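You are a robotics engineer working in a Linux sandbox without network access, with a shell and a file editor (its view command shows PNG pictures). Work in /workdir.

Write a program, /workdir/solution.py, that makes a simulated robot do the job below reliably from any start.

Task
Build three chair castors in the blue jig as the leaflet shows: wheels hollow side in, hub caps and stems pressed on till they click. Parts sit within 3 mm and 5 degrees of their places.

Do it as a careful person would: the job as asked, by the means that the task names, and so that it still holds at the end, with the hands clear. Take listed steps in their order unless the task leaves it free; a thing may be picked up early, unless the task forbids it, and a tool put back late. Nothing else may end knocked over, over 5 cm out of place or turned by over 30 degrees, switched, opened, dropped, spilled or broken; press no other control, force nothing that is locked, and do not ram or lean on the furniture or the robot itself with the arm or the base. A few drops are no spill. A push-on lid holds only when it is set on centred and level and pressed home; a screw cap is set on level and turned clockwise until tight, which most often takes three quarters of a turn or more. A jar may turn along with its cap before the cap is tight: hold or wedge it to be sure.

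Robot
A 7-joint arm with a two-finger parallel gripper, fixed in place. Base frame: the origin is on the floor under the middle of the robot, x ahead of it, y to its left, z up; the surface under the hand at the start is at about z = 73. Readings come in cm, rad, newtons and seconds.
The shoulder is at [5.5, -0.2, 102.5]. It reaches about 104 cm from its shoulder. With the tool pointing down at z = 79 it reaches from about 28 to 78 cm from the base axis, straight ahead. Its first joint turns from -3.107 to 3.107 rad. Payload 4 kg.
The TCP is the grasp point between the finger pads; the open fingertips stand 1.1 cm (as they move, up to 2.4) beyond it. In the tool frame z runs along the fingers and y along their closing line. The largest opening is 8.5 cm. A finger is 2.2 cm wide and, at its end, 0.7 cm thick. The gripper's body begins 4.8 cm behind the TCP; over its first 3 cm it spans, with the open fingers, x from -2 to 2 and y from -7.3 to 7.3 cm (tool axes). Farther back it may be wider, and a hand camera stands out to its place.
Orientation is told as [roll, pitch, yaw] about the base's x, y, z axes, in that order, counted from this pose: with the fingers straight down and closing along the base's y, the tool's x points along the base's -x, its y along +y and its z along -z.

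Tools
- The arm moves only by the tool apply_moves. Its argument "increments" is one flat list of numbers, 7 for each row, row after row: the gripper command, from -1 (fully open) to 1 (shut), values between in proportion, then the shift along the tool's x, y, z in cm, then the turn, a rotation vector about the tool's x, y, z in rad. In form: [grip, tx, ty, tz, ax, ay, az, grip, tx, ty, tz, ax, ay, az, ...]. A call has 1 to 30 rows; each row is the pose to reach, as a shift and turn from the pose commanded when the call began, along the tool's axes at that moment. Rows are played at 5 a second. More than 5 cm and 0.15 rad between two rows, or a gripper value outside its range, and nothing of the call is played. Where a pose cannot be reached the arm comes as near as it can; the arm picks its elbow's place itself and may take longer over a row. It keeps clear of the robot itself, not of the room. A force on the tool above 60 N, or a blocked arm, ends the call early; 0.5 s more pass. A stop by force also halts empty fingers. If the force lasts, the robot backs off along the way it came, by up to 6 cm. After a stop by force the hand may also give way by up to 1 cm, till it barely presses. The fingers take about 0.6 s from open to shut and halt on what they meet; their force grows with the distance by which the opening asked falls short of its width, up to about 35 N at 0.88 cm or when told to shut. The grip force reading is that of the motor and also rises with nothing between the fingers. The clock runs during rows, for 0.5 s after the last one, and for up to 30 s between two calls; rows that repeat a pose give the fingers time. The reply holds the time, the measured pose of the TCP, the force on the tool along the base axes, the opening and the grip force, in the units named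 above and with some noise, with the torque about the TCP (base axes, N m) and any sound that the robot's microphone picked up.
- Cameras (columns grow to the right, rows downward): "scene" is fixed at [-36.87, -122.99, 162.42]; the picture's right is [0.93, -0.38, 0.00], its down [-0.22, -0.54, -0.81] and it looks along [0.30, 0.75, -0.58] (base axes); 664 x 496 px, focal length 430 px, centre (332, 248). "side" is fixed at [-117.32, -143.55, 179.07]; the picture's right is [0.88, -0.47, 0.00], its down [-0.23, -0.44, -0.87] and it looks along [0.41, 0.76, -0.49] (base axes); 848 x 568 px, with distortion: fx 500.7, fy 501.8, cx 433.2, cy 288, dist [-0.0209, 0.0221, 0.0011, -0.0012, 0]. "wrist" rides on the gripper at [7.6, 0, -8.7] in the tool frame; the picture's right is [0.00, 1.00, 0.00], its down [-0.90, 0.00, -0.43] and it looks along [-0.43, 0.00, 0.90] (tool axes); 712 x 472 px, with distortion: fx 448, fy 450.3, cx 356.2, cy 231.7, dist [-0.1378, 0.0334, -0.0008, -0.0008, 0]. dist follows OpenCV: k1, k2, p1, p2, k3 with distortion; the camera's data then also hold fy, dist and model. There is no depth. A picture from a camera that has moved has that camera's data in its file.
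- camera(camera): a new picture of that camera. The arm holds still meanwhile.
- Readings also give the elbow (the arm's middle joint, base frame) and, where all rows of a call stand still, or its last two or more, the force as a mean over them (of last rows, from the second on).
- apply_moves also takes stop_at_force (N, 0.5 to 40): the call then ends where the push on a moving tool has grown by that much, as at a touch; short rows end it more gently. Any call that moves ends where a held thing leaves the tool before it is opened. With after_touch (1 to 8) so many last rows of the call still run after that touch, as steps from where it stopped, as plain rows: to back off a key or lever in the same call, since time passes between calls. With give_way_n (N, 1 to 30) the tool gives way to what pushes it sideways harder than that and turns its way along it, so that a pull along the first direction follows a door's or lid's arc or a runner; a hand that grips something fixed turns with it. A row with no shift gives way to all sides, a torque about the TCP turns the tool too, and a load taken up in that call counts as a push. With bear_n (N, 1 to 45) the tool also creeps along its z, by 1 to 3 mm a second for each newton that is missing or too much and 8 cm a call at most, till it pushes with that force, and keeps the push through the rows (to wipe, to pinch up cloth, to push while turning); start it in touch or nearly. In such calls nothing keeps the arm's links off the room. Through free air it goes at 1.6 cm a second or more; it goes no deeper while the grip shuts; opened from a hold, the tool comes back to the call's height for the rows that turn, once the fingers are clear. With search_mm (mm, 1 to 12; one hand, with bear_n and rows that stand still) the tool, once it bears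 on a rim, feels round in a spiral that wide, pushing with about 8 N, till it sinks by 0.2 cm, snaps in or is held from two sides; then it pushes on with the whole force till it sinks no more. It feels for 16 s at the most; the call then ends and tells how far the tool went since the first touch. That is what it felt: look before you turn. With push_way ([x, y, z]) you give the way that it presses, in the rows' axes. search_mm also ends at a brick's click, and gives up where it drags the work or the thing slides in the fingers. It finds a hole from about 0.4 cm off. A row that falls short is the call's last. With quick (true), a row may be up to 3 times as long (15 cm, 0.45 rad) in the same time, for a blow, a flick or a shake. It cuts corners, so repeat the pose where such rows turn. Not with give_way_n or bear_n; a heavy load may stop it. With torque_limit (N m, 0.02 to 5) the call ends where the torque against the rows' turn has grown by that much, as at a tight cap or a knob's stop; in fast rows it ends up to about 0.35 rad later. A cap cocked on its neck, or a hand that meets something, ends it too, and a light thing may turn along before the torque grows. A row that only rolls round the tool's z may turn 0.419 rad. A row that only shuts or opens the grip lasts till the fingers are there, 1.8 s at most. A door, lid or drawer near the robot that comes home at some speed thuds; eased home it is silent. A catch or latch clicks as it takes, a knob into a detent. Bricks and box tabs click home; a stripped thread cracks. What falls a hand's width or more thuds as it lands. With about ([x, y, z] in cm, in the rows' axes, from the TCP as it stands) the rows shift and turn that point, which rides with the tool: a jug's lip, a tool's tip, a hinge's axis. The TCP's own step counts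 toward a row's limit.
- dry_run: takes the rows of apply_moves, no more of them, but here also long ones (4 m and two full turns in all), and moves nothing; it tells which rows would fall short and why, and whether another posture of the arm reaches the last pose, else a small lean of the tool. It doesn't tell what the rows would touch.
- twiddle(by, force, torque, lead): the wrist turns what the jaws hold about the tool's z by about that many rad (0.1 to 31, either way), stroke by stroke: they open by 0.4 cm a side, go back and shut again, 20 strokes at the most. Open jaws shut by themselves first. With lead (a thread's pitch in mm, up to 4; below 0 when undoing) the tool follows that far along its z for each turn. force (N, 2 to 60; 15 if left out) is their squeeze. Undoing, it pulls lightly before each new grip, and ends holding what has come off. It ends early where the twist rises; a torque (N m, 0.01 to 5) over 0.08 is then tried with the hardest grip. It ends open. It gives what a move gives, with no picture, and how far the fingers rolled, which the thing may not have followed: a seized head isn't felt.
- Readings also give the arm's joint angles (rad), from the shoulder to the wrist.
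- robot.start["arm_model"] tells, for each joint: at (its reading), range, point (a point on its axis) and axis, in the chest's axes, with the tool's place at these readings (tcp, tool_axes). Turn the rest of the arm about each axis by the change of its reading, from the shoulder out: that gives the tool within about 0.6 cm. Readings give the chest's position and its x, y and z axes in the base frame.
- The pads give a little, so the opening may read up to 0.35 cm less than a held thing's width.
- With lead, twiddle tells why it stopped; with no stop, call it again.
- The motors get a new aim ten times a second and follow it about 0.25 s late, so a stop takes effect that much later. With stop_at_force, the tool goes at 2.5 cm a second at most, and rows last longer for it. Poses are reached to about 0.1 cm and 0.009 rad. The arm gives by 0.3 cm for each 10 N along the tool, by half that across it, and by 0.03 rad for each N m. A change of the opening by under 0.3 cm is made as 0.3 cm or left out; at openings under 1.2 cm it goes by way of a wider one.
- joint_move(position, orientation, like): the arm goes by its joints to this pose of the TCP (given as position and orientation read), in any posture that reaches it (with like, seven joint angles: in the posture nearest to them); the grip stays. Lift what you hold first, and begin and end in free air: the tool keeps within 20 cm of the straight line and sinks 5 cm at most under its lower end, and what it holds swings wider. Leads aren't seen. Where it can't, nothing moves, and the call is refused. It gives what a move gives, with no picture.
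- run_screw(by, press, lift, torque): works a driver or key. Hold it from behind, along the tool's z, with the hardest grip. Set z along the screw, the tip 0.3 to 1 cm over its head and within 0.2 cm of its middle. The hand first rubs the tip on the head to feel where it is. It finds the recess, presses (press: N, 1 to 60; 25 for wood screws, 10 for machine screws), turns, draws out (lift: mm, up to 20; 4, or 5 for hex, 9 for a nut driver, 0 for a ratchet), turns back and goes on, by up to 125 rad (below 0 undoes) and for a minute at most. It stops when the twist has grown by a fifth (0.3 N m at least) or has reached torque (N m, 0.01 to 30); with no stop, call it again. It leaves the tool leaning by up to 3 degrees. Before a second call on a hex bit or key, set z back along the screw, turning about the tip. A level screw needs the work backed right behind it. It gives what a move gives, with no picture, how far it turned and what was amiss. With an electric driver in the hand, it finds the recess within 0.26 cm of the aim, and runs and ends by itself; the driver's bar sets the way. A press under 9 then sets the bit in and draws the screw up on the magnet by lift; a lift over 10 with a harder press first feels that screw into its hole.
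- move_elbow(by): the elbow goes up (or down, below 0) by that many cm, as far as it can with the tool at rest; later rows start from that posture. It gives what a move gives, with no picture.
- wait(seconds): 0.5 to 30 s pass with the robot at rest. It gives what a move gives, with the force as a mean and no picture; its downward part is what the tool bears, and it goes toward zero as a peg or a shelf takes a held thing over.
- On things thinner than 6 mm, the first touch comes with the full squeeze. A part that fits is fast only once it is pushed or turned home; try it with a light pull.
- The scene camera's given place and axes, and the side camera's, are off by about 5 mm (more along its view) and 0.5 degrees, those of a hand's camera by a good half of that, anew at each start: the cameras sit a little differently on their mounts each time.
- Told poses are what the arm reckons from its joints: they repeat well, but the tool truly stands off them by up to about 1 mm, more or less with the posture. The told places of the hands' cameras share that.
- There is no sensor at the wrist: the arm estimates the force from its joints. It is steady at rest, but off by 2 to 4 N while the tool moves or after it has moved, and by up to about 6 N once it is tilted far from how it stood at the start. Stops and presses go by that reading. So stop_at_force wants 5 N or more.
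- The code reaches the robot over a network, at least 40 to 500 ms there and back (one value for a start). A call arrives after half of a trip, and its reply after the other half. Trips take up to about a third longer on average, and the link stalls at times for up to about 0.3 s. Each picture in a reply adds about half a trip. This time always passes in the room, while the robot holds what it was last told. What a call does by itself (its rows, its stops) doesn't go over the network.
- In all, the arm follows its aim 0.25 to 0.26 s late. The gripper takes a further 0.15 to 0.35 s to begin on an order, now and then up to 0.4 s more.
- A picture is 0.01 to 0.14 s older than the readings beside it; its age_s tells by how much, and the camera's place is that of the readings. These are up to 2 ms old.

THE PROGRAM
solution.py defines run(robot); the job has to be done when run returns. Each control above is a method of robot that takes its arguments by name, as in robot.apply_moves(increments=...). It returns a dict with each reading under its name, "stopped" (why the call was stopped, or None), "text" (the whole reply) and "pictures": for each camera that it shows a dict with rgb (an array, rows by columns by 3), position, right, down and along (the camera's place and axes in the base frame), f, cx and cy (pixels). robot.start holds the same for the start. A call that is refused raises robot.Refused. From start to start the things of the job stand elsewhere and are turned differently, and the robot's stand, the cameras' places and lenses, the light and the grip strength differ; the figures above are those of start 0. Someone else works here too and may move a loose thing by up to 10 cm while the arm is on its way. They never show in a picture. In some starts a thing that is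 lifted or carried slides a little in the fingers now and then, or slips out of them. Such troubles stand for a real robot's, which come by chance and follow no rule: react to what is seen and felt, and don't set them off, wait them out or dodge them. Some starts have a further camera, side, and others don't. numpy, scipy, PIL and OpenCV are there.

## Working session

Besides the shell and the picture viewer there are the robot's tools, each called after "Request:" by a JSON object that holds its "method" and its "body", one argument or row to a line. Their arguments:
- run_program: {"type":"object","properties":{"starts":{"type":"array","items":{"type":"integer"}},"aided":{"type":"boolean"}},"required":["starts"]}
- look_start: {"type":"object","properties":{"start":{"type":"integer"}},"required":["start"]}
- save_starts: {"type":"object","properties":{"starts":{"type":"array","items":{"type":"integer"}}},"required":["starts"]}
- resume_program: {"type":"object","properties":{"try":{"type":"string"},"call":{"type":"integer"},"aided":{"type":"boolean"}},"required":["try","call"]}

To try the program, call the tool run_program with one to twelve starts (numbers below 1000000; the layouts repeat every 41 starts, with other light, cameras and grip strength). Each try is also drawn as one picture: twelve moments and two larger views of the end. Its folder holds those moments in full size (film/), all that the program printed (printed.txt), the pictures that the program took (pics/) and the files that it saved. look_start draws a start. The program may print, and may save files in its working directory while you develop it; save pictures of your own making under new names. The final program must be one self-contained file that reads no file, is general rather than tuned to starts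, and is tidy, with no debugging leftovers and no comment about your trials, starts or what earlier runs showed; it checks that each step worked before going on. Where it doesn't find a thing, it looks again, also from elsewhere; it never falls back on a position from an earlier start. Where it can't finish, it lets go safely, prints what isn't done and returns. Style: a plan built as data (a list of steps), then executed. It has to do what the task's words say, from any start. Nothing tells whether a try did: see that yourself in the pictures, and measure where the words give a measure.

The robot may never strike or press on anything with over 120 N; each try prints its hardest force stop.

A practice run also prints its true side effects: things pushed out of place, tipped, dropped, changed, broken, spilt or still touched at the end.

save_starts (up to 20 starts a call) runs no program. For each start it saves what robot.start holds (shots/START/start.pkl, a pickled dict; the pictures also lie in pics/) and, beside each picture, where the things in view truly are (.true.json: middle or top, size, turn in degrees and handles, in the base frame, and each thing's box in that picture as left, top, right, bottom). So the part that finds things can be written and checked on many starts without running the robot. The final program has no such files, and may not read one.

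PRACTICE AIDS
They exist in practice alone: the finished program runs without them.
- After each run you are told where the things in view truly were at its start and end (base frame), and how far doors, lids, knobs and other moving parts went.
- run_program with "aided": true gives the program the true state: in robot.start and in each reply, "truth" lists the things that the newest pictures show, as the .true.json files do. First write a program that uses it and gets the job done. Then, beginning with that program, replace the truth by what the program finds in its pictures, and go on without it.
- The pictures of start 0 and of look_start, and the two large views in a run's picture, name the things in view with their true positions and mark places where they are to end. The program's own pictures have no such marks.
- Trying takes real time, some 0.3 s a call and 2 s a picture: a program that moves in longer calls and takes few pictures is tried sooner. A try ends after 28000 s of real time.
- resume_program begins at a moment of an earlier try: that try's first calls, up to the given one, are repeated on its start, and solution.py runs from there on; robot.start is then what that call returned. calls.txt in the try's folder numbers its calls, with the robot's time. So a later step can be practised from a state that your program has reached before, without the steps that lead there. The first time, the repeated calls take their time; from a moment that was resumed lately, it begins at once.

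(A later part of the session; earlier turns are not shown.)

```bash
cd /workdir; cat src/50_hand* src/55_bench*
```

```text
# -------------------------------------------------------------------- hand

class Mishap(Exception):
    """Something went wrong that another try may mend."""


class Slip(Mishap):
    """The held part has left the fingers."""


class Gone(Mishap):
    """A loose part is not where it was."""


class Lost(Exception):
    """A part of some kind is nowhere to be seen."""

    def __init__(self, kind):
        super().__init__(kind.name)
        self.kind = kind


class Unfinished(Exception):
    """The job cannot go on."""


TABLE_GUESS = 73.0
UPPER_ARM, FOREARM, WRIST_LENGTH = 42.1, 31.5, 31.0
ARM_SPAN = (24.0, 72.0)
MOST_TWIST = 2.75
MOST_ELBOW_SWING = 8.0
WRIST_BEND = (0.2, 1.95)
ROW_TURN = 0.12
FINGER_PLAY = 0.5
TOUCH = 7.0


class Hand:
    """The arm's tool. Every move is reckoned from the pose that was read last."""

    def __init__(self, robot):
        self.robot, self.mount, self.heard = robot, NO_MOUNT_ERROR, ""
        self.opening_asked, self.held = FULL_OPENING, None
        start = robot.start
        chest = Pose(np.array(start["chest position"]), np.array(start["chest axes"]).T)
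        joints = chest(start["arm_model"]["point"])
        self.shoulder = np.array([*joints[0, :2], joints[1, 2]])
        self.note(start)

    def note(self, reply):
        self.reply, self.opening = reply, reply["gripper_width"]
        self.heard += str(reply.get("heard", ""))
        axes = Rotation.from_euler("xyz", reply["orientation"]).as_matrix() @ FINGERS_DOWN
        self.pose = Pose(np.array(reply["position"], float), axes)
        return reply["stopped"]

    def look(self):
        reply = self.robot.camera(camera="wrist")
        self.heard += str(reply.get("heard", ""))
        view = View(reply["pictures"]["wrist"], self.mount, self.opening)
        self.pose = view.tool
        return view

    def forearm(self, pose):
        """The forearm's direction at a pose, with the elbow up."""
        span = pose((0, 0, -WRIST_LENGTH)) - self.shoulder
        length = np.linalg.norm(span)
        dip = np.arccos(np.clip((length ** 2 + FOREARM ** 2 - UPPER_ARM ** 2) / (2 * length * FOREARM), -1, 1))
        return turn(dip * unit(np.cross(UP, span))) @ span / length

    def twist(self, pose):
        """About how far the last joint is turned at a pose."""
        x, y, _ = self.forearm(pose) @ pose.axes
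        return float(np.arctan2(y, x))

    def bend(self, pose):
        return angle_between(self.forearm(pose), pose.axes[:, 2])

    def stretch(self, pose):
        """How far the wrist would be beyond the arm's reach (or, below zero, too near)."""
        span = np.linalg.norm(pose((0, 0, -WRIST_LENGTH)) - self.shoulder)
        return span - np.clip(span, *ARM_SPAN)

    def reaches(self, pose):
        """Whether the arm can take up a pose, coming from one with the fingers down."""
        twists = np.array([self.twist(pose), self.twist(hand_down(pose.at, heading(pose)))])
        return (self.stretch(pose) == 0 and np.abs(twists).max() < MOST_TWIST and np.ptp(twists) < PI / 2
                and WRIST_BEND[0] < self.bend(pose) < WRIST_BEND[1])

    def within_reach(self, pose):
        outward = (pose.at - self.shoulder) * [1, 1, 0] / gap(pose.at, self.shoulder)
        for _ in range(8):
            pose = pose.shifted(-1.1 * self.stretch(pose) * outward)
        return pose

    def viewpoint(self, target, height, yaw, slant=0.35):
        """A pose in reach from which the camera, that high above the target, looks at it toward about that yaw."""
        for _ in range(3):
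            ahead = turn(yaw * UP)[:, 0]
            camera = target + height * (UP - slant * ahead)
            pose = self.within_reach(hand_down(camera - hand_down((0, 0, 0), yaw)(CAMERA_ON_TOOL.at), yaw))
            twist = self.twist(pose)
            yaw += np.clip(twist, -MOST_TWIST, MOST_TWIST) - twist
        return pose

    def play(self, poses, **options):
        """Goes through the poses, one in each row. Tells why it stopped early, or None."""
        for first in range(0, len(poses), 22):
            if np.linalg.norm(poses[first].at - self.pose.at) > 4.9 or np.linalg.norm(
                    turn_between(self.pose.axes, poses[first].axes)) > 0.149:
                return "the arm fell behind"
            inward = self.pose.inverse()
            grip = 1 - 2 * self.opening_asked / FULL_OPENING
            rows = [(grip, *inward(pose.at), *turn_between(self.pose.axes, pose.axes))
                    for pose in poses[first:first + 22]]
            if self.note(self.robot.apply_moves(increments=np.ravel(rows).tolist(), **options)):
                return self.reply["stopped"]
        return None

    def line(self, start, goal, pace):
        shift, spin = goal.at - start.at, turn_between(start.axes, goal.axes)
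        count = int(max(np.linalg.norm(shift) / pace, np.linalg.norm(spin) / ROW_TURN)) + 1
        return [Pose(start.at + share * shift, start.axes @ turn(share * spin))
                for share in np.arange(1, count + 1) / count]

    def move(self, goal, pace=2.5, **options):
        return self.play(self.line(self.pose, goal, pace), **options)

    def rise_to(self, height, pace=2.5):
        self.move(self.within_reach(self.pose.shifted(max(0, height - self.pose.at[2]) * UP)), pace)

    def mend_posture(self):
        """Brings the arm back to its usual posture if it bends over backward or its elbow has wandered aside."""
        angles = self.reply["joint angles"]
        if min(angles[1], angles[5]) < 0 or abs(angles[2]) > PI / 2:
            self.rise_to(TABLE_GUESS + 36)
            facing = bearing(self.pose.at - self.shoulder)
            self.note(self.robot.joint_move(position=self.pose.at.tolist(), orientation=[0, 0, wrap(facing + PI)],
                                            like=[facing, 0.3, 0, 1.5, 0, 1.4, 0]))
        upright = self.pose((0, 0, -WRIST_LENGTH)) - FOREARM * self.forearm(self.pose)
        if np.linalg.norm(upright - self.reply["elbow"]) > MOST_ELBOW_SWING:
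            self.note(self.robot.move_elbow(by=float(abs(upright[2] - self.reply["elbow"][2]) + 3)))

    def travel(self, goal, height):
        """Goes to a pose by way of at least that height, turning the way that the last joint allows."""
        def course(pose, twist):
            lean = turn_between(hand_down(pose.at, heading(pose)).axes, pose.axes)
            lean *= np.linalg.norm(lean) < USUAL_LEAN
            facing = twist + wrap(heading(pose) - bearing(pose.at - self.shoulder) - twist - PI) + PI
            return np.array([*pose.at[:2], max(pose.at[2], height), facing, *lean])

        def pose_on(course):
            return self.within_reach(hand_down(course[:3], course[3] + bearing(course[:3] - self.shoulder), course[4:]))

        if not self.held:
            self.mend_posture()
        first, last = course(self.pose, self.reply["joint angles"][6]), course(goal, self.twist(goal))
        poses = self.line(self.pose, pose_on(first), 2.5)
        count = int(max(np.linalg.norm((last - first)[:3]) / 3.0, np.linalg.norm((last - first)[3:]) / 0.11)) + 1
        for share in np.arange(1, count + 1) / count:
            poses += self.line(poses[-1], pose_on(first + share * (last - first)), 4.0)
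        stopped = self.play(poses + self.line(poses[-1], goal, 2.0))
        self.check_hold()
        if stopped or np.linalg.norm(self.pose.at - goal.at) > 1.0:
            raise Mishap(f"the hand did not get there ({stopped})")

    def look_from(self, pose):
        """A picture from a pose high over the table, or from as near to it as the hand gets."""
        with suppress(Mishap, self.robot.Refused):
            self.travel(pose, pose.at[2])
        return self.look()

    def feel(self, *legs):
        """Goes slowly along legs, each a goal and a pace. Tells whether it touched something."""
        poses = [self.pose]
        for goal, pace in legs:
            poses += self.line(poses[-1], goal, pace)
        stopped = self.play(poses[1:], stop_at_force=TOUCH)
        self.check_hold()
        return stopped is not None

    def aim_fingers(self, width):
        self.opening_asked = float(min(width, FULL_OPENING))

    def open_to(self, width):
        self.aim_fingers(width)
        self.play([self.pose] * 2)

    def let_go(self):
        self.held = None
        self.open_to(self.opening + 2 * FINGER_PLAY)

    def check_hold(self):
        if self.held and (self.opening < 0.3 or "left the tool" in str(self.reply["stopped"])):
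            name, self.held = self.held.kind.name, None
            raise Slip(f"the {name} slipped out")

    @property
    def clicked(self):
        return "snap" in self.heard or "click" in self.heard

    @property
    def force(self):
        return np.array(self.reply["wrist_force"])
# ------------------------------------------------------------------- bench

CLUTTER_LEVELS = (1.0, 6.0)
PART_CORE = np.array([(x, y, 0.3) for x in (-0.5, 0, 0.5) for y in (-0.5, 0, 0.5)])

# Where the camera looks (in the jig's axes), from how high, and toward which side.
JIG_VIEWS = [((0, 0), 23, side * PI / 2) for side in (1, 2, 3, 0)]
TABLE_VIEWS = [((x, y), 30, PI / 2) for x, y in ((8, -27), (10, -6), (8, 20), (-4, 22), (-6, -22))]
MORE_VIEWS = [(spot, height, side) for height, side in ((26, PI), (26, -PI / 2), (34, 0))
              for spot in ((-9, -30), (-9, -14), (-9, 10), (-9, 25), (10, 25), (16, 8), (16, -10), (10, -28))]


class Bench:
    """What is known of the table: the jig, the tray, the loose parts and the room between them."""

    def __init__(self, hand):
        self.hand = hand
        self.jig, overview = self.find_jig()
        self.tray, self.astray, self.last_seen = None, None, None
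        self.loose, self.built, self.chosen, self.failed = [], [], [], []
        views = [overview] + [self.look_at(*where) for where in JIG_VIEWS + TABLE_VIEWS]
        hand.mount, self.jig, support = calibrate(views, self.jig)
        if support < 0.4:
            raise Unfinished("the jig could not be measured")
        for view in views:
            view.mount = hand.mount
        around = [(x, y, -PLATE) for x in range(-9, 9) for y in range(-18, 18) if not (-7 < x < 5 and abs(y) < 15)]
        self.table_colour = np.median(overview.colours(self.jig(around)), 0)
        self.area = Map(self.jig((5, 0, -PLATE)), 55, 0.5)
        self.unseen = np.ones((len(CLUTTER_LEVELS), *self.area.points.shape[:2]), bool)
        for view in views:
            self.take_in(view)
        self.look_further()
        self.last_place = self.jig.at
        places = [self.jig.at, *(part.pose.at for part in self.loose)]
        self.layout = cv2.convexHull(np.array(places, np.float32)[:, :2].copy())

    @property
    def table(self):
        return self.jig.at[2] - PLATE

    def find_jig(self):
        """Looks from above at the blue patches of the first pictures, then all round the hand."""
        hand, height = self.hand, TABLE_GUESS + PLATE
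        guesses = [guess for picture in hand.robot.start["pictures"].values()
                   for guess in jig_guesses(View(picture), height)]
        places = [plate.at for _, plate in sorted(guesses, key=lambda guess: guess[0])[:3]]
        places += [np.array([*hand.pose.at[:2], height]) + 15 * turn(n * PI / 2 * UP)[0] for n in range(4)]
        for _ in range(10):
            if not places:
                break
            place = places.pop(0)
            view = hand.look_from(hand.viewpoint(place, 38, bearing(place - hand.shoulder) + PI))
            for misfit, plate in sorted(jig_guesses(view, height), key=lambda guess: guess[0])[:1]:
                fit = fit_jig(view, plate)
                if fit.support > 0.4 and fit.shown > 0.8:
                    return fit.pose, view
                if gap(plate.at, place) > 5:
                    places.insert(0, plate.at)
        raise Unfinished("the jig was not found")

    def look_at(self, spot, height, side):
        return self.hand.look_from(self.hand.viewpoint(self.jig((*spot, -PLATE)), height, self.jig.yaw + side))

    def more_views(self):
        """Yields pictures of the table from many more places, the nearest first."""
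        left = list(MORE_VIEWS)
        while left:
            where = min((where for where in left if where[1:] == left[0][1:]),
                        key=lambda where: gap(self.jig((*where[0], 0)), self.hand.pose.at))
            left.remove(where)
            yield self.look_at(*where)

    def look_further(self):
        def complete():
            return all(len(self.all_of(kind)) >= len(STATIONS) for kind in KINDS)

        for view in () if complete() else self.more_views():
            self.take_in(view)
            if complete():
                return

    def all_of(self, kind):
        return [part for part in self.loose if part.kind is kind]

    def ready(self, kind):
        """The parts of a kind that stand upright where a usual grip reaches them."""
        tools = [tool.shifted(CARRY_HEIGHT * UP) for grip, lean in product(kind.grips, LEANS) for tool in tools_on(grip, lean)]
        return [part for part in self.all_of(kind)
                if not part.fallen and any(self.hand.reaches(part.pose @ tool) for tool in tools)]

    def beyond_layout(self, spot):
        """How far a place is outside the ground on which the parts were laid out."""
        return -cv2.pointPolygonTest(self.layout, (float(spot[0]), float(spot[1])), True)

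    def footprint(self, thing):
        cells = np.linalg.norm(self.area.points - thing.pose.at, axis=2) < 17
        cells[cells] = distances(self.area.points[cells] + 0.5 * UP, [thing]) < 1.0
        return cells

    def forget(self, part):
        self.loose = [other for other in self.loose if other is not part]
        self.unseen[:, self.footprint(part.thing)] = False
        self.last_place, self.last_seen = part.pose.at, part

    def fitted(self):
        return [Part(step.kind, step.seat(self.jig)) for step in self.built]

    def assembly(self):
        return [Thing(JIG, self.jig), *(part.thing for part in self.fitted())]

    def fixtures(self):
        return self.assembly() + ([] if self.tray is None else [Thing(TRAY, self.tray)])

    def things(self, but=None):
        return self.fixtures() + [part.thing for part in self.loose if part is not but]

    def scan(self, view):
        """Notes the free space that a picture shows, and forgets the parts in whose place it shows the bare table."""
        scan = Scan(view, self.table, self.table_colour, self.assembly())
        for part in self.loose:
            if scan.behind(scan.is_bare, part.pose(PART_CORE)).all():
                self.forget(part)
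        for unseen, level in zip(self.unseen, CLUTTER_LEVELS):
            unseen &= ~scan.behind(scan.is_bare, self.area.points + level * UP)
        return scan

    def take_in(self, view, doubted=None):
        """Adds the parts that a picture shows. The doubted one is kept only if it is among them."""
        scan = self.scan(view)
        if doubted:
            self.forget(doubted)
        tray = scan.tray()
        self.tray = self.tray if tray is None else tray
        for part in scan.parts([doubted] if doubted else []) + scan.stems(self.tray):
            twins = [other for other in self.loose if gap(other.pose.at, part.pose.at) < 1.5]
            near = abs(self.hand.stretch(hand_down(part.pose.at, 0))) < 8
            if near and all(part.support > twin.support and not twin.stray for twin in twins):
                self.loose = [other for other in self.loose if other not in twins] + [part]

    def clutter_distances(self):
        """For each level, how far each place is from space that is neither seen to be free nor a known thing's."""
        known, layers = np.any([self.footprint(thing) for thing in self.things()], 0), []
        for unseen in self.unseen:
            clutter = cv2.morphologyEx((unseen & ~known).astype(np.uint8), cv2.MORPH_OPEN, self.area.disc(0.5))
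            outside, inside = (cv2.distanceTransform(mask, cv2.DIST_L2, 5) for mask in (1 - clutter, clutter))
            layers.append((outside - inside) * self.area.cell)
        return layers
```

```bash
cd /workdir; cat src/60_pick* src/65_strays*
```

```text
# ----------------------------------------------------------------- picking

CARRY_HEIGHT = 8.0
CLEAR_HEIGHT = 19.0
LEANS = np.radians([0, 8, -8, 16, -16, 24, -24])
RUN_IN = 2.2

Grasp = namedtuple("Grasp", "part grip tool")
Held = namedtuple("Held", "kind grip pose")

# A choice: its own cost, the tool poses that it needs room for, the opening
# there, and a part that the fingers may touch.
Option = namedtuple("Option", "choice cost tools opening but", defaults=[None])


def tool_on(grip, yaw, lean):
    """The tool's pose in the part's axes."""
    tips = hand_down(np.array(grip.tips) + 0.65 * abs(np.sin(lean)) * UP, yaw, (0, lean, 0))
    return Pose(tips((0, 0, -fingertip(grip.width))), tips.axes)


def tools_on(grip, lean):
    return [tool_on(grip, yaw, lean) for yaw in (ALL_ROUND if grip.yaw is None else [grip.yaw])]


def downward(closing):
    """The way down between pads with that closing line."""
    return unit(closing[2] * closing - UP)


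def open_for(grip):
    return grip.width + 2 * FINGER_PLAY


class Room:
    """Judges tool poses by the room that the hand has there."""

    def __init__(self, bench):
        self.bench, self.hand, self.clutter = bench, bench.hand, bench.clutter_distances()

    def strain(self, tool, rise=CARRY_HEIGHT):
        """What a pose costs the arm, if it reaches it and the one above it."""
        hand, lean = self.hand, PI - tool.lean
        if not (hand.reaches(tool) and hand.reaches(tool.shifted(rise * UP))):
            return np.inf
        return 1.5 * lean + 0.1 * abs(hand.twist(tool)) + 8 * max(0, 0.8 - hand.bend(tool)) * (lean > USUAL_LEAN)

    def crowding(self, tool, opening, but=None):
        points = tool(np.vstack([HAND_POINTS, finger_points(opening)]))
        height = points[:, 2] - self.bench.table
        if height[:len(HAND_POINTS)].min() < 0.5:
            return np.inf
        low, high = (self.bench.area.read(layer, points) for layer in self.clutter)
        unknown = np.where(height > CLUTTER_LEVELS[1] - 1, high, low)[height < 22].min(initial=np.inf)
        near = [thing for thing in self.bench.things(but) if gap(thing.pose.at, tool.at) < 28]
        known = distances(points[height < CARRY_HEIGHT], near).min(initial=np.inf)
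        failed = sum(np.linalg.norm(tool.at - other.at) < 1 and abs(tool.axes[:, 1] @ other.axes[:, 1]) > 0.9
                     for other in self.bench.failed)
        return 4 * max(0, 0.8 - known) ** 2 + 30 * max(0, 0.1 - known) + 0.3 * max(0, 1.0 - unknown) + 2 * failed

    def cheapest(self, options, what):
        best, least = None, np.inf
        for option in sorted(options, key=lambda option: option.cost):
            if option.cost >= least:
                break
            cost = option.cost + sum(self.crowding(tool, option.opening, option.but) for tool in option.tools)
            if cost < least:
                best, least = option, cost
        log("cheapest", what, round(least, 2))
        if best is None:
            raise Mishap(f"{what} is out of reach")
        self.bench.chosen = best.tools[:1]
        return best.choice

    def deliveries(self, step, grip, in_hand):
        """The tool poses that put a held part on its seat."""
        seat = step.seat(self.bench.jig)
        spins = ALL_ROUND + seat.yaw - heading(seat @ in_hand.inverse()) if step.kind.round else [0.0]
        tools = [seat @ Pose.level((0, 0, 0), spin) @ in_hand.inverse() for spin in spins]
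        rise = self.bench.table + CARRY_HEIGHT - seat.at[2]
        return [Option(tool, self.strain(tool, rise), [tool], open_for(grip)) for tool in tools]

    def best_grasp(self, step, parts):
        options = []
        for grip, lean in product(step.kind.grips, LEANS):
            onward = None
            for on_part in tools_on(grip, lean):
                if onward is None or not step.kind.round:
                    onward = min(self.deliveries(step, grip, on_part.inverse()), key=lambda option: option.cost)
                for part in parts:
                    tool = part.pose @ on_part
                    tools = [tool] if step.kind.round else [tool, *onward.tools]
                    cost = grip.cost + onward.cost + self.strain(tool)
                    options.append(Option(Grasp(part, grip, tool), cost, tools, open_for(grip), part))
        return self.cheapest(options, f"the {step.kind.name}")

    def viewpoints(self, spot, height, count):
        """Free poses that look at a spot from sides well apart."""
        hand, options, chosen = self.hand, [], []
        for yaw in ALL_ROUND[::2]:
            pose = hand.viewpoint(spot, height, yaw, slant=0.6)
            camera = pose @ CAMERA_ON_TOOL
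            aside = angle_between(spot - camera.at, camera.axes[:, 2])
            options.append((self.crowding(pose, FULL_OPENING) + 10 * max(0, aside - 0.35)
                            + 0.1 * abs(hand.twist(pose) - hand.twist(hand.pose)), pose))
        for _ in range(count):
            chosen.append(min(options, key=lambda option: option[0] + sum(
                max(0, 2.0 - abs(wrap(heading(option[1]) - heading(pose)))) ** 2 for pose in chosen))[1])
        return sorted(chosen, key=hand.twist, reverse=hand.twist(hand.pose) > 0)


def lifted(bench, tool, height=CARRY_HEIGHT):
    """The pose above a tool pose with the fingertips at a height over the table."""
    tips = tool((0, 0, fingertip(bench.hand.opening_asked)))
    return tool.shifted((bench.table + height - tips[2]) * UP)


def go_to(bench, goal):
    """Travels with an empty hand: low over short ways and from the jig, else high."""
    short = gap(bench.hand.pose.at, bench.jig.at) < 15 or gap(bench.hand.pose.at, goal.at) < 12
    bench.hand.travel(goal, goal.at[2] if short else max(goal.at[2], lifted(bench, goal, CLEAR_HEIGHT).at[2]))


def approach(bench, step):
    """Brings the open hand over a part that a close look bears out, and tells how to take it."""
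    hand, parts = bench.hand, bench.ready(step.kind)
    parts = [part for part in parts if part.stray] or parts
    for looks in range(4):
        grasp = Room(bench).best_grasp(step, parts)
        hand.aim_fingers(open_for(grasp.grip))
        above = lifted(bench, grasp.tool)
        if looks and gap(above.at, hand.pose.at) < 1 and np.linalg.norm(turn_between(above.axes, hand.pose.axes)) < 0.3:
            break
        go_to(bench, above)
        if grasp.part.stray or looks == 3:
            break
        bench.take_in(hand.look(), doubted=grasp.part)
        parts = [part for part in bench.ready(step.kind) if gap(part.pose.at, grasp.part.pose.at) < 1.5]
        log("above", step, grasp.grip.width, round(np.degrees(PI - above.lean)), parts and (parts[0].pose.at - grasp.part.pose.at, round(parts[0].support, 2)))
        if not parts:
            raise Gone(f"the {step.kind.name} is not where it was seen")
    return grasp


def take(bench, grasp, yielding=0.4):
    """Comes down round a part from above it, makes sure that it is there, and grips it.

    The fingers may close by yielding further than the grip's width.
    """
    hand, (part, grip, tool) = bench.hand, grasp
    bench.forget(part)
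    down = downward(tool.axes[:, 1])
    near = tool.shifted(-RUN_IN * down)
    over = near.shifted(max(0, hand.pose.at[2] - near.at[2] - 0.7) * UP)
    touched = hand.feel((over, 1.0), (near, 0.5), (tool.shifted(-down), 0.5), (tool, 0.25))
    if touched and hand.pose.at[2] > tool.at[2] + 0.25:
        raise Mishap("the fingers met something on the way down")
    spread = (0.3, 0.3, 0.08, 0.02, 0.02, 0.1) if part.stray else ON_TABLE if part.kind.round else TURNING_ON_TABLE
    fit = locate([hand.look()], part.kind.model, part.pose, spread, (6, 4, 3, 2, 2), bench.things())
    log("down", fit.pose.at - part.pose.at, round(fit.support, 2), round(fit.shown, 2), hand.pose.at - tool.at)
    if fit.support < 0.3 or gap(fit.pose(grip.tips), part.pose(grip.tips)) > (0.55 if part.stray else 0.3):
        raise Gone(f"the {part.kind.name} is no longer between the fingers")
    in_hand = tool.inverse() @ part.pose
    offset = hand.pose.inverse()(fit.pose(grip.tips)) - in_hand(grip.tips)
    hand.open_to(0)
    log("shut", hand.opening, offset)
    if not -yielding < hand.opening - grip.width < 0.7:
        hand.open_to(max(hand.opening, grip.width) + 2 * FINGER_PLAY)
        raise Mishap(f"the fingers did not close on the {part.kind.name}")
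    hand.held = Held(part.kind, grip, in_hand.shifted(offset * [1, 0, 1]))
    bench.astray = part.kind
# ------------------------------------------------------------------ strays
# A part that has slipped out or was moved is looked for by its colour and
# measured from several sides.

FARTHEST_STRAY = 14.0
ANY_WAY = (0.5, 0.5, 0.5, 0.2, 0.2, 0.2)


def tilts():
    """Turns that take the z axis to directions all round, about ten degrees apart."""
    return [turn(yaw * UP) @ turn((0, tilt, 0)) for tilt in np.linspace(0, PI, 19)
            for yaw in np.linspace(0, 2 * PI, max(1, round(36 * np.sin(tilt))), endpoint=False)]


def meeting_point(rays, near):
    """The point nearest to rays, each given by two points on it."""
    normal = [np.eye(3) - np.outer(unit(b - a), unit(b - a)) for a, b in rays]
    return np.linalg.solve(sum(normal) + 0.01 * np.eye(3), sum(m @ a for m, (a, _) in zip(normal, rays)) + 0.01 * near)


class Inspection:
    """Pictures of one place from several sides, searched for a part that may lie any way."""

    def __init__(self, bench, kind, scans, spot):
        self.bench, self.kind, self.scans, self.spot = bench, kind, scans, spot
        self.views = [scan.view for scan in scans]
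        self.near = [thing for thing in bench.things() if gap(thing.pose.at, spot) < (22 if thing.model is JIG else 12)]

    def parts(self, guesses):
        fits = [locate(self.views, self.kind.model, guess, ANY_WAY, (10, 7, 5, 3, 2, 2), self.near) for guess in guesses]
        return [Part(self.kind, fit.pose, fit.support, stray=True) for fit in fits if fit.shown > 0.4]

    def guesses(self, middles):
        """Poses that fit the pictures' edges, with the part's middle at one of some points close together."""
        kind, centre = self.kind, middles.mean(0)

        def best(model, turns, point=centre, shifts=middles - centre):
            return search(self.views, model, [Pose(point - axes @ kind.middle, axes) for axes in turns], shifts, self.near)

        if kind is CASTOR_BODY:
            discs = best(BODY_DISC, [axes for axes in tilts() if axes[2, 2] > -0.1])[:4]
            discs = [locate(self.views, BODY_DISC, disc, ANY_WAY, (8, 5, 3, 2), self.near) for disc in discs]
            disc = max(discs, key=lambda fit: fit.support).pose
            spins = [disc.axes @ turn((flip, 0, 0)) @ turn(yaw * UP)
                     for flip in (0, PI) for yaw in np.arange(0, 2 * PI, 0.07)]
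            return best(BODY, spins, disc(kind.middle), shift_grid(0.15, 0.15, 0.15))[:4]
        if kind is CASTOR_STEM:
            return best(STEM, [axes @ ALONG_X.T for axes in tilts()])[:12]
        poses = best(kind.model, tilts())[:8]
        return poses + [Pose(pose(2 * np.array(kind.middle)), pose.axes @ turn((PI, 0, 0))) for pose in poses[:3]]

    def is_possible(self, part):
        """Whether a part lies neither in the table nor in a known thing."""
        outline = part.outline
        return (outline[:, 2].min() > self.bench.table - 0.25 and np.mean(distances(outline, self.near) < -0.25) < 0.08
                and distances(part.pose([part.kind.middle]), self.near)[0] > 0)

    def lying_at(self, middles):
        return list(filter(self.is_possible, self.parts(self.guesses(middles))))

    def on_mates(self):
        """Fits of a part that has gone some of the way to a free seat."""
        kind, jig = self.kind, self.bench.jig
        way, taken = jig.axes @ kind.way, [step.station for step in self.bench.built if step.kind is kind]
        seats = [kind.seat_in(jig, station) for station in range(len(STATIONS)) if station not in taken]
        yaws = np.arange(0, 2 * PI, 0.07) if kind is CASTOR_BODY else [0.0]
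        poses = [seat.shifted(-back * way) @ Pose.level((0, 0, 0), yaw) for seat in seats if gap(seat.at, self.spot) < 6
                 for back in np.arange(0.25, kind.entry + 0.25, 1.0) for yaw in yaws]
        return self.parts(search(self.views, kind.model, poses, np.outer(np.arange(-0.5, 0.6, 0.1), way), self.near)[:3])

    def coloured_blocks(self):
        """Yields, block by block, the free points round the spot at which the pictures show the kind's colour."""
        points = self.spot + shift_grid(5.0, 0.2, 4.0)
        points = points[points[:, 2] > self.bench.table + 0.2]
        seen = np.array([scan.behind(scan.closed(scan.coloured_like(self.kind), 0.6), points) for scan in self.scans]) > 0
        points, seen = points[seen.sum(0) > 1], seen[:, seen.sum(0) > 1]
        shown = np.array([view.shows(points, self.near) for view in self.views])
        points = points[(seen | ~shown).all(0) & (distances(points, self.near) > 0.4)]
        while len(points):
            nearest = points[np.linalg.norm(points - self.spot, axis=1).argmin()]
            middle = points[np.linalg.norm(points - nearest, axis=1) < 1.5].mean(0)
            block = np.abs(points - middle).max(1) < 1.6
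            if block.sum() > 10:
                yield points[block]
            points = points[~block]

    def best_part(self):
        within = {"grey": 2.0 if self.kind is CASTOR_BODY else 1.3}.get(self.kind.colour, 0.9)
        found, places, last = self.on_mates(), [self.spot], self.bench.last_seen
        if last and last.kind is self.kind and 0.5 < np.linalg.norm(last.pose(last.kind.middle) - self.spot) < 6:
            places.append(last.pose(last.kind.middle))
        around = shift_grid(within, 0.15 + 0.03 * within, 0.8)
        for middles in chain((place + around for place in places), islice(self.coloured_blocks(), 8)):
            found += self.lying_at(middles)
            if any(part.support > 0.7 for part in found):
                break
        return max(found, key=lambda part: part.support, default=None)


def settled(part, table):
    """A stray with one of its cross axes level; one that stands on the table as laid out is a stray no more."""
    axes = part.pose.axes
    if part.pose.lean < 0.06 and part.pose.at[2] < table + 0.2 and part.kind is not CASTOR_STEM:
        return Part(part.kind, Pose.level((*part.pose.at[:2], table), part.pose.yaw), part.support)
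    if part.kind is CASTOR_STEM:
        axes = turn(bearing(axes[:, 0]) * UP) @ turn((0, angle_between(axes[:, 0], UP) - PI / 2, 0))
    elif part.kind.round:
        axes = turn(bearing(axes[:, 2]) * UP) @ turn((0, part.pose.lean, 0))
    return Part(part.kind, Pose(part.pose.at, axes), part.support, stray=True)


def examine(bench, kind, spot):
    """Looks at a place from three sides for a part of the kind. Tells the part, or None."""
    hand, scans, rays = bench.hand, [], []
    by_colour = kind is not CASTOR_STEM
    hand.aim_fingers(FULL_OPENING)
    for pose in Room(bench).viewpoints(spot, 19, 3):
        go_to(bench, pose)
        scan = bench.scan(hand.look())
        scans.append(scan)
        if by_colour:
            spots = sorted(scan.strange_spots(kind, bench.loose + bench.fitted()), key=lambda other: gap(other, spot))
            rays += [(scan.view.camera.at, other) for other in spots[:1] if gap(other, spot) < 4]
            if len(scans) > 1 and not rays and distances(spot[None], bench.assembly())[0] > 2:
                log("examine", kind.name, bench.jig.inverse()(spot), len(rays))
                return None
        else:
            for part in scan.stems(bench.tray):
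                if part.support > GOOD_SUPPORT and all(gap(part.pose.at, other.pose.at) > 1.5 for other in bench.loose):
                    return part
    log("examine", kind.name, bench.jig.inverse()(spot), len(rays))
    part = Inspection(bench, kind, scans, meeting_point(rays, spot)).best_part()
    log("found", kind.name, part and (bench.jig.inverse()(part.pose(kind.middle)), round(np.degrees(part.pose.lean)), round(part.outline[:, 2].min() - bench.table, 2), round(part.support, 2)))
    enough = 0.68 if by_colour and len(rays) < 2 else 0.55
    return settled(part, bench.table) if part and part.support > enough else None


def coloured_spots(bench, kind, scans, place):
    """The strange patches of a kind's colour that no other of the scans belies, the likeliest first."""
    clutter = bench.clutter_distances()[0]
    spots = [spot for scan in scans for spot in scan.strange_spots(kind, bench.loose + bench.fitted())
             if bench.beyond_layout(spot) < FARTHEST_STRAY
             and not any(other.behind(other.is_bare, spot + 2 * PART_CORE - 0.6 * UP).all() for other in scans)]
    return sorted(spots, key=lambda spot: gap(spot, place) + 2 * max(0, bench.beyond_layout(spot))
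                  + 30 * (bench.area.read(clutter, spot) < -0.6))


def stem_spots(bench, views):
    """Where the views show the edges of a stem lying on the table, the tray or the plate, the clearest first."""
    things, fits = bench.things(), []
    turns = [turn(yaw * UP) @ turn((0, -REST_TILT, 0)) for yaw in np.arange(0, 2 * PI, PI / 18)]
    level, raised = shift_grid(2, 0.15), shift_grid(2, 0.15) + 1.3 * UP
    for tile in bench.area.points[::8, ::8].reshape(-1, 3) + 0.8 * UP:
        if bench.beyond_layout(tile) > FARTHEST_STRAY:
            continue
        showing = [view for view in views if view.shows(tile[None])[0]]
        showing = sorted(showing, key=lambda view: gap(view.camera.at, tile))[:3]
        shifts = np.vstack([level, raised[distances(tile + raised, things) < 0.95]])
        shifts = shifts[distances(tile + shifts, things) > 0.6]
        if showing and len(shifts):
            guess = search(showing, STEM, [Pose(tile, axes) for axes in turns], shifts)[0]
            fits.append(locate(showing, STEM, guess, (0.5, 0.5, 0.1, 0, 0, 0.2), (3, 2, 2), things))
    fits = sorted((fit for fit in fits if fit.shown > 0.45 and fit.support > 0.5), key=lambda fit: -fit.support)
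    log("stems", [(bench.jig.inverse()(f.pose.at), round(f.support, 2), round(f.shown, 2)) for f in fits[:4]])
    return [fit.pose(CASTOR_STEM.middle) for fit in fits]


def hunt(bench, kind):
    """Looks for one more part of a kind: among the surplus of its colour, where it was last, then everywhere."""
    hand, place, tried = bench.hand, bench.last_place, []

    def near_views():
        hand.aim_fingers(FULL_OPENING)
        for pose in Room(bench).viewpoints(np.array([*place[:2], bench.table]), 27, 3):
            go_to(bench, pose)
            yield hand.look()

    def new_spots(views, count):
        scans = [bench.scan(view) for view in views]
        spots = (stem_spots(bench, [scan.view for scan in scans]) if kind is CASTOR_STEM
                 else coloured_spots(bench, kind, scans, place))
        return islice((spot for spot in spots if all(gap(spot, other) > 2.5 for other in tried)), count)

    def surplus_spots():
        for part in sorted(bench.loose, key=lambda part: part.support):
            alike = [other for other in bench.loose + bench.fitted() if other.kind is part.kind]
            if part.kind.colour == kind.colour and part in alike and len(alike) > len(STATIONS):
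                bench.forget(part)
                yield part.pose(part.kind.middle)
                bench.loose.append(part)

    def all_spots():
        yield from surplus_spots()
        yield from new_spots(near_views(), 3)
        yield np.array([*place[:2], bench.table + 3])
        yield from new_spots(bench.more_views(), 8)

    for spot in all_spots():
        tried.append(spot)
        if part := examine(bench, kind, spot):
            part.stray |= gap(part.pose.at, place) < 0.5 and kind is not CASTOR_STEM
            bench.loose.append(part)
            return True
    return False
```

```bash
cd /workdir; cat src/67_turn* src/70_fit* src/80_plan*
```

```text
# ----------------------------------------------------------------- righting
# A part that lies wrongly is taken with the hand leaning one way and put down
# in a free place with it leaning the other, as often as needed.

MOST_LEAN = np.radians(55)
TURNING_LEANS = np.radians([-45, -30, -15, 0, 15, 30, 45, 55])
PINCH_DEPTHS = ((1.5, 0.0), (0.6, 0.5), (0.35, 1.2))
PINCH_SHIFTS = (0, 0.35, -0.35, 0.7, -0.7)


def pinch_poses(part, pinch, table):
    """Yields the tool poses for a pinch at various leans, depths and places on the pads, each with a cost."""
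    point, line = part.pose(pinch.point), part.pose.axes @ pinch.line
    down, tip, fingers = downward(line), fingertip(pinch.width), finger_points(pinch.width + 2 * FINGER_PLAY)
    for closing, lean in product((line, -line), TURNING_LEANS) if abs(line[2]) < 0.6 else ():
        axes = np.stack([np.cross(closing, down), closing, down], 1) @ turn((0, lean, 0))
        tool = Pose(point + (0.8 - tip) * axes[:, 2], axes)
        deepest = ((tool(fingers) - point) @ down).max()
        lowest = min(tool(points)[:, 2].min() for points in (fingers, finger_points(pinch.width)))
        room = deepest - max(0, table + 0.05 - lowest) / -down[2]
        for (depth, cost), aside in product(PINCH_DEPTHS, PINCH_SHIFTS):
            pose = tool.shifted((min(depth, room) - deepest) * down + aside * np.cross(closing, down))
            x, _, z = pose.inverse()(point)
            on_pads = aside == 0 or abs(x) < PAD_HALF_WIDTH - 0.3 and z < tip - 0.2
            if on_pads and room > 0.3 and (depth < room or cost == 0):
                yield pose, cost + 1.5 * abs(aside)


def turning_grasp(bench, part):
    """The grasp of a stray that has room and lets it be put down the nearest to upright."""
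    room, kind, options = Room(bench), part.kind, []
    for pinch in kind.pinches:
        fingers = finger_points(pinch.width + 2 * FINGER_PLAY)
        for tool, cost in pinch_poses(part, pinch, bench.table):
            tools = [tool, tool.shifted(-RUN_IN * downward(tool.axes[:, 1]))]
            angle = angle_between(-part.pose.axes[:, 2], tool.axes[:, 2])
            cost += min((left + 0.5 * abs(angle - tilt) for tilt, left in kind.restings if abs(angle - tilt) < 0.8), default=9)
            cost += pinch.cost + room.strain(tool) + 2 * abs(tool.axes[2, 1])
            if cost < np.inf:
                cost += 30 * max(0, 0.1 - distances(np.vstack([pose(fingers) for pose in tools]), [part.thing]).min())
                grip = Grip(part.pose.inverse()(tool((0, 0, fingertip(pinch.width)))), None, pinch.width, 0)
                options.append(Option(Grasp(part, grip, tool), cost, tools, open_for(grip), part))
    return room.cheapest(options, f"the fallen {kind.name}")


def settings(held):
    """Yields the tool poses that set a held part down at the origin, each with a cost for what is then left to do."""
    down = -held.pose.axes[:, 2]
    angle, about = angle_between(down, UP), unit(np.cross(down, UP))
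    for tilt, left in held.kind.restings:
        if abs(angle - tilt) <= MOST_LEAN:
            tool = hand_down((0, 0, 0), 0, (angle - tilt) * about)
            part = Part(held.kind, tool @ held.pose)
            lowest = min(part.outline[:, 2].min() - 0.03, tool(finger_points(open_for(held.grip)))[:, 2].min() - 0.05)
            yield tool.shifted(-np.array([*part.pose(held.kind.middle)[:2], lowest])), left


def free_places(room):
    """Yields places among those where the parts were laid out, the freest first, each with the room round it."""
    bench = room.bench
    spots = np.array([spot for spot in bench.area.points[::2, ::2].reshape(-1, 3)
                      if bench.beyond_layout(spot) < -0.5 and gap(spot, bench.hand.shoulder) < ARM_SPAN[1] - 4])
    free = np.minimum(distances(spots + 0.5 * UP, bench.things()), bench.area.read(room.clutter[0], spots))
    free = np.minimum(free, [4 - bench.beyond_layout(spot) for spot in spots])
    while len(spots):
        yield spots[free.argmax()], free.max()
        apart = np.linalg.norm(spots - spots[free.argmax()], axis=1) > 4
        spots, free = spots[apart], free[apart]


def put_aside(bench):
    """Sets the held part down in a free place, as upright as the hand can."""
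    hand, held, room, options = bench.hand, bench.hand.held, Room(bench), []
    hand.move(lifted(bench, hand.pose, CARRY_HEIGHT + 3), pace=0.6)
    hand.check_hold()
    for (setting, left), (spot, free), yaw in product(settings(held), islice(free_places(room), 14), ALL_ROUND[::2]):
        tools = [Pose.level(spot, yaw) @ setting]
        cost = left + room.strain(tools[0]) + 0.3 * max(0, 7 - free) ** 2 + 0.02 * gap(spot, hand.pose.at)
        axis = (tools[0] @ held.pose).axes[:, 2]
        if axis[2] < 0.5:
            tools.append(hand_down(spot + 2.5 * UP, bearing(axis), (0, MOST_LEAN, 0)))
            cost += min(room.strain(tools[1]) - 1.5, 3)
        options.append(Option(tools[0], cost, tools, open_for(held.grip)))
    tool = room.cheapest(options, "a free place")
    log("aside", bench.jig.inverse()(tool.at), round(np.degrees(PI - tool.lean)), round(np.degrees((tool @ held.pose).lean)))
    hand.travel(tool.shifted(CARRY_HEIGHT * UP), tool.at[2] + CARRY_HEIGHT + 2)
    hand.feel((tool.shifted(UP), 0.8), (tool, 0.2))
    bench.last_place = tool.at
    hand.let_go()
    hand.move(hand.pose.shifted(-4 * hand.pose.axes[:, 2]), pace=0.8)
    hand.move(lifted(bench, hand.pose, CARRY_HEIGHT + 1))


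def turn_over(bench, part):
    grasp = turning_grasp(bench, part)
    log("turn", grasp.grip.width, round(np.degrees(PI - grasp.tool.lean)), round(grasp.tool.axes[2, 1], 2))
    bench.hand.aim_fingers(open_for(grasp.grip))
    go_to(bench, lifted(bench, grasp.tool, CARRY_HEIGHT + 2))
    take(bench, grasp, yielding=grasp.grip.width - 0.5)
    put_aside(bench)
# ----------------------------------------------------------------- fitting

HOVER = 0.7
ENTRY_TRIES = [(0.0, 0.0)] * 2 + [(radius * np.cos(angle), radius * np.sin(angle))
                                  for radius in (0.12, 0.24) for angle in np.arange(6) * PI / 3]
CRADLE_DEPTH = 0.86
ON_BLOCK = Grip((*BLOCK[:2], BODY_WIDTH), None, 0.0, 0)
ON_CAP = Grip((0, 0, CAP_HEIGHT), None, 0.0, 0)
ROUND_BLOCK = Grip((-4.7, SOCKET[1], BODY_WIDTH + 0.2), None, 4.0, 0)


def locate_held(view, held, height_felt):
    """The held part's pose in the tool's axes: where it was, unless it is seen to have slid down or aside."""
    model, before = held.kind.model, view.tool @ held.pose
    pads = Pose.level(before(held.grip.tips) + 0.5 * UP, heading(view.tool))
    spin = 0.05 * (held.kind is CASTOR_BODY)

    def slid(pose, x):
        return pads @ NO_MOUNT_ERROR.nudged(x) @ pads.inverse() @ pose

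    def fit(guess, spread):
        sighting = Sighting(view, model, lambda x: slid(guess, x), lambda x: view.camera, view.fingers)
        x, support, shown = fit_edges([sighting], spread, (5, 4, 3, 2, 2))
        return Fit(view.tool.inverse() @ slid(guess, x), support, shown)

    firm = fit(before, (0.05, 0.05, 0.02, 0.003, 0.005, spin))
    tilts = [slid(before, np.array([0, 0, 0, 0, tilt, 0])) for tilt in np.arange(-0.4, 0.41, 0.05)]
    slides = [(np.outer(np.arange(-1, 1.01, 0.04), pads.axes[:, 0]), (0.3, 0.05, 0.02, 0.01, 0.1, spin))]
    if not height_felt:
        slides.append((np.outer(np.arange(-0.2, 1.3, 0.05), -UP), (0.02, 0.05, 0.3, 0.01, 0.1, spin)))
    fits = [fit(search([view], model, tilts, shifts)[0], spread) for shifts, spread in slides]
    loose = max(fits, key=lambda fit: fit.support)
    log("held", *[f"{f.pose(held.grip.tips) - held.pose(held.grip.tips)} {Rotation.from_matrix(f.pose.axes @ held.pose.axes.T).as_rotvec()} {f.support:.2f} |" for f in (firm, loose)])
    return loose if height_felt or loose.support > firm.support + 0.1 else firm


def draw_back(bench):
    """Draws a held stem straight out of the socket that it is in."""
    hand = bench.hand
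    if hand.held and hand.held.kind is CASTOR_STEM:
        collar = bench.jig.inverse()(hand.pose(hand.held.pose.at)) - CASTOR_STEM.seat
        if collar[0] > -STEM_PIN - 0.3 and any(np.hypot(collar[1] - y, collar[2]) < 0.5 for y in STATIONS):
            hand.move(hand.pose.shifted(-(collar[0] + STEM_PIN + HOVER) * bench.jig.axes[:, 0]), pace=0.4)


class Fitting:
    """A held part on the way to its seat."""

    def __init__(self, bench, step):
        self.bench, self.hand, self.step = bench, bench.hand, step
        self.kind, self.seat = step.kind, step.seat(bench.jig)
        self.way = bench.jig.axes @ step.kind.way
        room, held = Room(bench), self.hand.held
        self.tool = room.cheapest(room.deliveries(step, held.grip, held.pose), "the seat")

    def short_by(self, distance):
        return self.tool.shifted(-distance * self.way)

    def left(self):
        return float((self.tool.at - self.hand.pose.at) @ self.way)

    def bring(self):
        height = self.tool.at[2] + self.bench.table + CARRY_HEIGHT - self.seat.at[2]
        draw_back(self.bench)
        self.hand.travel(self.short_by(self.kind.entry + HOVER), height)

    def aim(self, height_felt):
        """Measures the part in the hand and the jig in one picture, and the tool's pose at the seat from them."""
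        view = self.hand.look()
        fit = locate_held(view, self.hand.held, height_felt)
        jig = locate([view], JIG, self.bench.jig, (0.1, 0.1, 0.03, 0, 0, 0.002),
                     in_front=[Thing(self.kind.model, view.tool @ fit.pose), *self.bench.assembly()[1:]])
        log("jig", jig.pose.at - self.bench.jig.at, round(jig.support, 2), round(jig.shown, 2))
        if fit.support < 0.35:
            self.hand.open_to(0)
            self.hand.check_hold()
            raise Mishap(f"the {self.kind.name} cannot be made out in the hand")
        self.hand.held, self.seat = self.hand.held._replace(pose=fit.pose), self.step.seat(jig.pose)
        upright = self.seat @ fit.pose.inverse()
        spin = wrap(heading(self.tool) - heading(upright)) if self.kind.round else 0.0
        self.tool = self.seat @ Pose.level((0, 0, 0), spin) @ fit.pose.inverse()

    def enter(self):
        """Starts the part on its mate, trying round the aim where it meets the rim.

        A part that meets the rim early has slid down in the fingers, which a picture from above hardly shows.
        """
        hand, entry = self.hand, self.kind.entry
        across = np.cross(self.way, self.seat.axes[:, 1]), self.seat.axes[:, 1]
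        offsets, height_felt, hand.heard = list(ENTRY_TRIES), False, ""
        while offsets:
            offset = offsets.pop(0)
            if not any(offset):
                self.aim(height_felt)
                aimed = self.tool
            self.tool = aimed.shifted(np.dot(offset, across))
            hand.feel((self.short_by(entry + 0.3), 0.4), (self.short_by(max(entry - 0.7, 0)), 0.12))
            log("enter", len(ENTRY_TRIES) - len(offsets) - 1, hand.reply["stopped"] is not None, hand.pose.at - self.short_by(entry).at, hand.force)
            early = self.left() - entry
            if early < -0.28:
                return
            hand.move(self.short_by(entry + HOVER + max(early, 0)))
            if early > 0.17 and self.way[2] < -0.9 and not height_felt:
                hand.held = hand.held._replace(pose=hand.held.pose.shifted(early * self.way @ hand.pose.axes))
                offsets, height_felt = list(ENTRY_TRIES), True
        raise Mishap(f"the {self.kind.name} does not go on")

    def lower(self, to):
        """Goes on until the part is that far from its seat, or touches."""
        if self.left() > to + 0.15:
            self.hand.feel((self.short_by(min(to + 0.7, self.left())), 0.4), (self.short_by(to), 0.12))
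        log("lower", self.hand.pose.at - self.tool.at, self.hand.force)

    def press_home(self, least, most):
        """Pushes harder and harder until it has clicked and the least force is reached, then takes the load off."""
        self.lower(0.1)
        hand, start, rest, pushed = self.hand, self.hand.pose.at, self.hand.force, 0.0
        while self.left() > -0.6 and pushed < 3 and (rest - hand.force) @ self.way < (least if hand.clicked else most):
            hand.move(hand.pose.shifted(0.2 * self.way))
            pushed += 0.2
        log("press", round(pushed / 0.2), hand.heard, hand.pose.at - self.tool.at, hand.force)
        hand.move(hand.pose.shifted(min(0, (hand.pose.at - start) @ self.way - pushed) * self.way))
        if not hand.clicked:
            raise Mishap(f"the {self.kind.name} did not click")

    def rise(self):
        self.hand.move(lifted(self.bench, self.hand.pose, CARRY_HEIGHT + 0.5))

    def let_go(self):
        self.bench.last_place = self.seat.at
        self.hand.let_go()
        self.rise()

    def go_over(self, grip, yaws=(0, PI)):
        """Goes with an empty hand to above a place on the part, and makes the pose down there the aim."""
        room, hand = Room(self.bench), self.hand
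        tools = [self.seat @ tool_on(grip, yaw, lean) for yaw in yaws for lean in LEANS]
        options = [Option(tool, room.strain(tool) + 0.3 * abs(hand.twist(tool) - hand.twist(self.tool)), [], grip.width)
                   for tool in tools]
        self.tool = room.cheapest(options, f"the {self.kind.name}")
        hand.aim_fingers(grip.width)
        above = lifted(self.bench, self.tool, CARRY_HEIGHT + 0.5)
        hand.travel(self.short_by(min(2.0, above.at[2] - self.tool.at[2])), above.at[2])

    def block_is_down(self):
        """Feels how high the top of the block is."""
        self.go_over(ON_BLOCK)
        self.hand.feel((self.short_by(1.2), 0.4), (self.short_by(-0.25), 0.15))
        height = self.left()
        log("block", round(height, 2), self.hand.force)
        self.rise()
        return height < CRADLE_DEPTH / 2

    def sweep_block(self, by):
        """Slides a block that lies on the cradle's wall to and fro, so that it drops in."""
        self.go_over(ROUND_BLOCK)
        tool, swing = self.tool, ((ROUND_BLOCK.width - BODY_WIDTH) / 2 + by) * self.seat.axes[:, 1]
        self.hand.feel((tool, 0.3), (tool.shifted(swing), 0.15), (tool.shifted(-swing), 0.15), (tool, 0.6))
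        self.rise()


def set_down(fitting):
    fitting.enter()
    fitting.lower(-0.3)
    fitting.let_go()


def set_in_cradle(fitting):
    fitting.enter()
    fitting.lower(CRADLE_DEPTH - 0.15)
    fitting.let_go()
    for by in (0.2, 0.35, 0.5):
        if fitting.block_is_down():
            return
        fitting.sweep_block(by)
    if not fitting.block_is_down():
        raise Mishap("the body does not drop into its cradle")


def press_on(fitting):
    """The push that snaps a cap on would slide it in the grip, so the shut fingertips give it from above."""
    fitting.enter()
    fitting.hand.move(fitting.short_by(0.3))
    fitting.let_go()
    fitting.go_over(ON_CAP, ALL_ROUND)
    fitting.press_home(least=18, most=32)
    fitting.hand.aim_fingers(open_for(HUB_CAP.grips[0]))
    fitting.rise()


def push_in(fitting):
    fitting.enter()
    fitting.press_home(least=3, most=18)
    fitting.let_go()


def shows_seated(bench, step, view):
    seat, way = step.seat(bench.jig), bench.jig.axes @ step.kind.way
    others = [Thing(JIG, bench.jig.shifted(-0.1 * UP)),
              *(Thing(other.kind.model, other.seat(bench.jig)) for other in bench.built if other != step)]
    spread = (0.1, 0.1, 0.2, 0.03, 0.03, 0.05 * (not step.kind.round))
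    fit = max((locate([view], step.kind.model, seat.shifted(-back * way), spread, in_front=others)
               for back in (0, 0.4, 0.8)), key=lambda fit: fit.support)
    off = seat.inverse() @ fit.pose
    log("after", off.at, turn_between(np.eye(3), off.axes), round(fit.support, 2), round(fit.shown, 2))
    return fit.support > 0.45 and np.linalg.norm(off.at) < 0.35 and off.lean < 0.1


def is_seated(bench, step):
    """Whether the step's part is seen in its seat, from where the hand is or else from two other sides."""
    hand = bench.hand
    if shows_seated(bench, step, hand.look()):
        return True
    hand.aim_fingers(FULL_OPENING)
    for pose in Room(bench).viewpoints(step.seat(bench.jig).at, 19, 2):
        go_to(bench, pose)
        if shows_seated(bench, step, hand.look()):
            return True
    return False
# -------------------------------------------------------------------- plan

LEAFLET = [(AXLE_PIN, set_down), (LOWER_WHEEL, set_down), (CASTOR_BODY, set_in_cradle),
           (UPPER_WHEEL, set_down), (HUB_CAP, press_on), (CASTOR_STEM, push_in)]
PLAN = [Step(kind, station, action) for kind, action in LEAFLET for station in range(len(STATIONS))]
TRIES = 8


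def recheck_axles(bench, place):
    """Takes back the steps whose bare axles something near a place has knocked out."""
    last_place = bench.last_place
    for step in list(bench.built):
        bare = all(other is step or other.station != step.station for other in bench.built)
        if bare and gap(place, step.seat(bench.jig).at) < 15 and not is_seated(bench, step):
            bench.built.remove(step)
    bench.last_place = last_place


def in_the_way(bench, part):
    """Whether a part lies at the jig or the tray; a stem on the tray is where it belongs."""
    raised_stem = part.kind is CASTOR_STEM and part.outline[:, 2].min() > bench.table + 0.5
    return distances(part.outline, bench.assembly() if raised_stem else bench.fixtures()).min() < 1


def gather(bench, plan):
    """Sees to it that the parts still wanted are known, that the next one stands ready, and that none lies at the jig."""
    for _ in range(14):
        wanted = [step.kind for step in plan if step not in bench.built]
        short = [kind for kind in KINDS if len(bench.all_of(kind)) < wanted.count(kind)]
        short = [bench.astray] if bench.astray else short
        awkward = [] if bench.ready(wanted[0]) else bench.all_of(wanted[0])
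        awkward += [part for part in bench.loose if part.stray and in_the_way(bench, part)]
        if short:
            found, bench.astray = hunt(bench, short[0]), None
            if not found:
                raise Lost(short[0])
        elif awkward:
            turn_over(bench, awkward[0])
            recheck_axles(bench, awkward[0].pose.at)
        else:
            return
    raise Mishap("a fallen part does not stay upright")


def carry_out(bench, step):
    take(bench, approach(bench, step))
    fitting = Fitting(bench, step)
    fitting.bring()
    step.action(fitting)
    if not is_seated(bench, step):
        raise Mishap(f"the {step.kind.name} is not in its place")
    bench.built.append(step)
    bench.astray = None


def free_hand(bench):
    hand = bench.hand
    draw_back(bench)
    hand.rise_to(bench.table + CARRY_HEIGHT + 6, pace=1.0)
    hand.check_hold()
    if hand.held:
        put_aside(bench)


def attempt(bench, what, action, *details):
    """Runs an action and tells whether it went without a mishap."""
    try:
        action(bench, *details)
    except (Mishap, bench.hand.robot.Refused) as mishap:
        print(f"At the {what}: {mishap}.")
        log("MISHAP", mishap)
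        if isinstance(mishap, Slip):
            bench.last_place = bench.hand.pose.at
        elif not isinstance(mishap, Gone):
            bench.failed += bench.chosen
        return False
    return True


def regain(bench, step):
    if not (any(attempt(bench, step, free_hand) for _ in range(3))
            and any(attempt(bench, step, recheck_axles, bench.last_place) for _ in range(3))):
        raise Unfinished("the hand cannot be freed")


def advance(bench, plan):
    gather(bench, plan)
    carry_out(bench, next(step for step in plan if step not in bench.built))


def without(plan, step):
    """The plan less a step and those that build on it."""
    earlier = KINDS[:KINDS.index(step.kind)]
    return [other for other in plan if other.station != step.station or other.kind in earlier]


def execute(bench, plan):
    """Does the steps in their order. A castor that lacks a part, or for which a step keeps failing, is left."""
    mishaps = Counter()
    while steps := [step for step in plan if step not in bench.built]:
        try:
            if attempt(bench, steps[0], advance, plan):
                continue
        except Lost as lost:
            print(f"One {lost.kind.name} cannot be found.")
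            plan = without(plan, [step for step in steps if step.kind is lost.kind][-1])
            continue
        regain(bench, steps[0])
        mishaps[steps[0]] += 1
        if mishaps[steps[0]] >= TRIES:
            plan = without(plan, steps[0])


def withdraw(hand):
    """Lets go of what is still held, after lowering it until it rests, and lifts the hand clear."""
    with suppress(Mishap, hand.robot.Refused):
        if hand.held:
            hand.feel((hand.pose.shifted((TABLE_GUESS - hand.pose.at[2]) * UP), 0.4))
            hand.let_go()
    with suppress(hand.robot.Refused):
        hand.rise_to(TABLE_GUESS + 22)


def run(robot):
    hand, built = Hand(robot), []
    try:
        bench = Bench(hand)
        built = bench.built
        execute(bench, PLAN)
    except (Unfinished, Mishap, robot.Refused) as reason:
        print(f"Stopping: {reason}.")
    withdraw(hand)
    left = [str(step) for step in PLAN if step not in built]
    print("Not done: " + ", ".join(left) + "." if left else "All three castors are built.")
```

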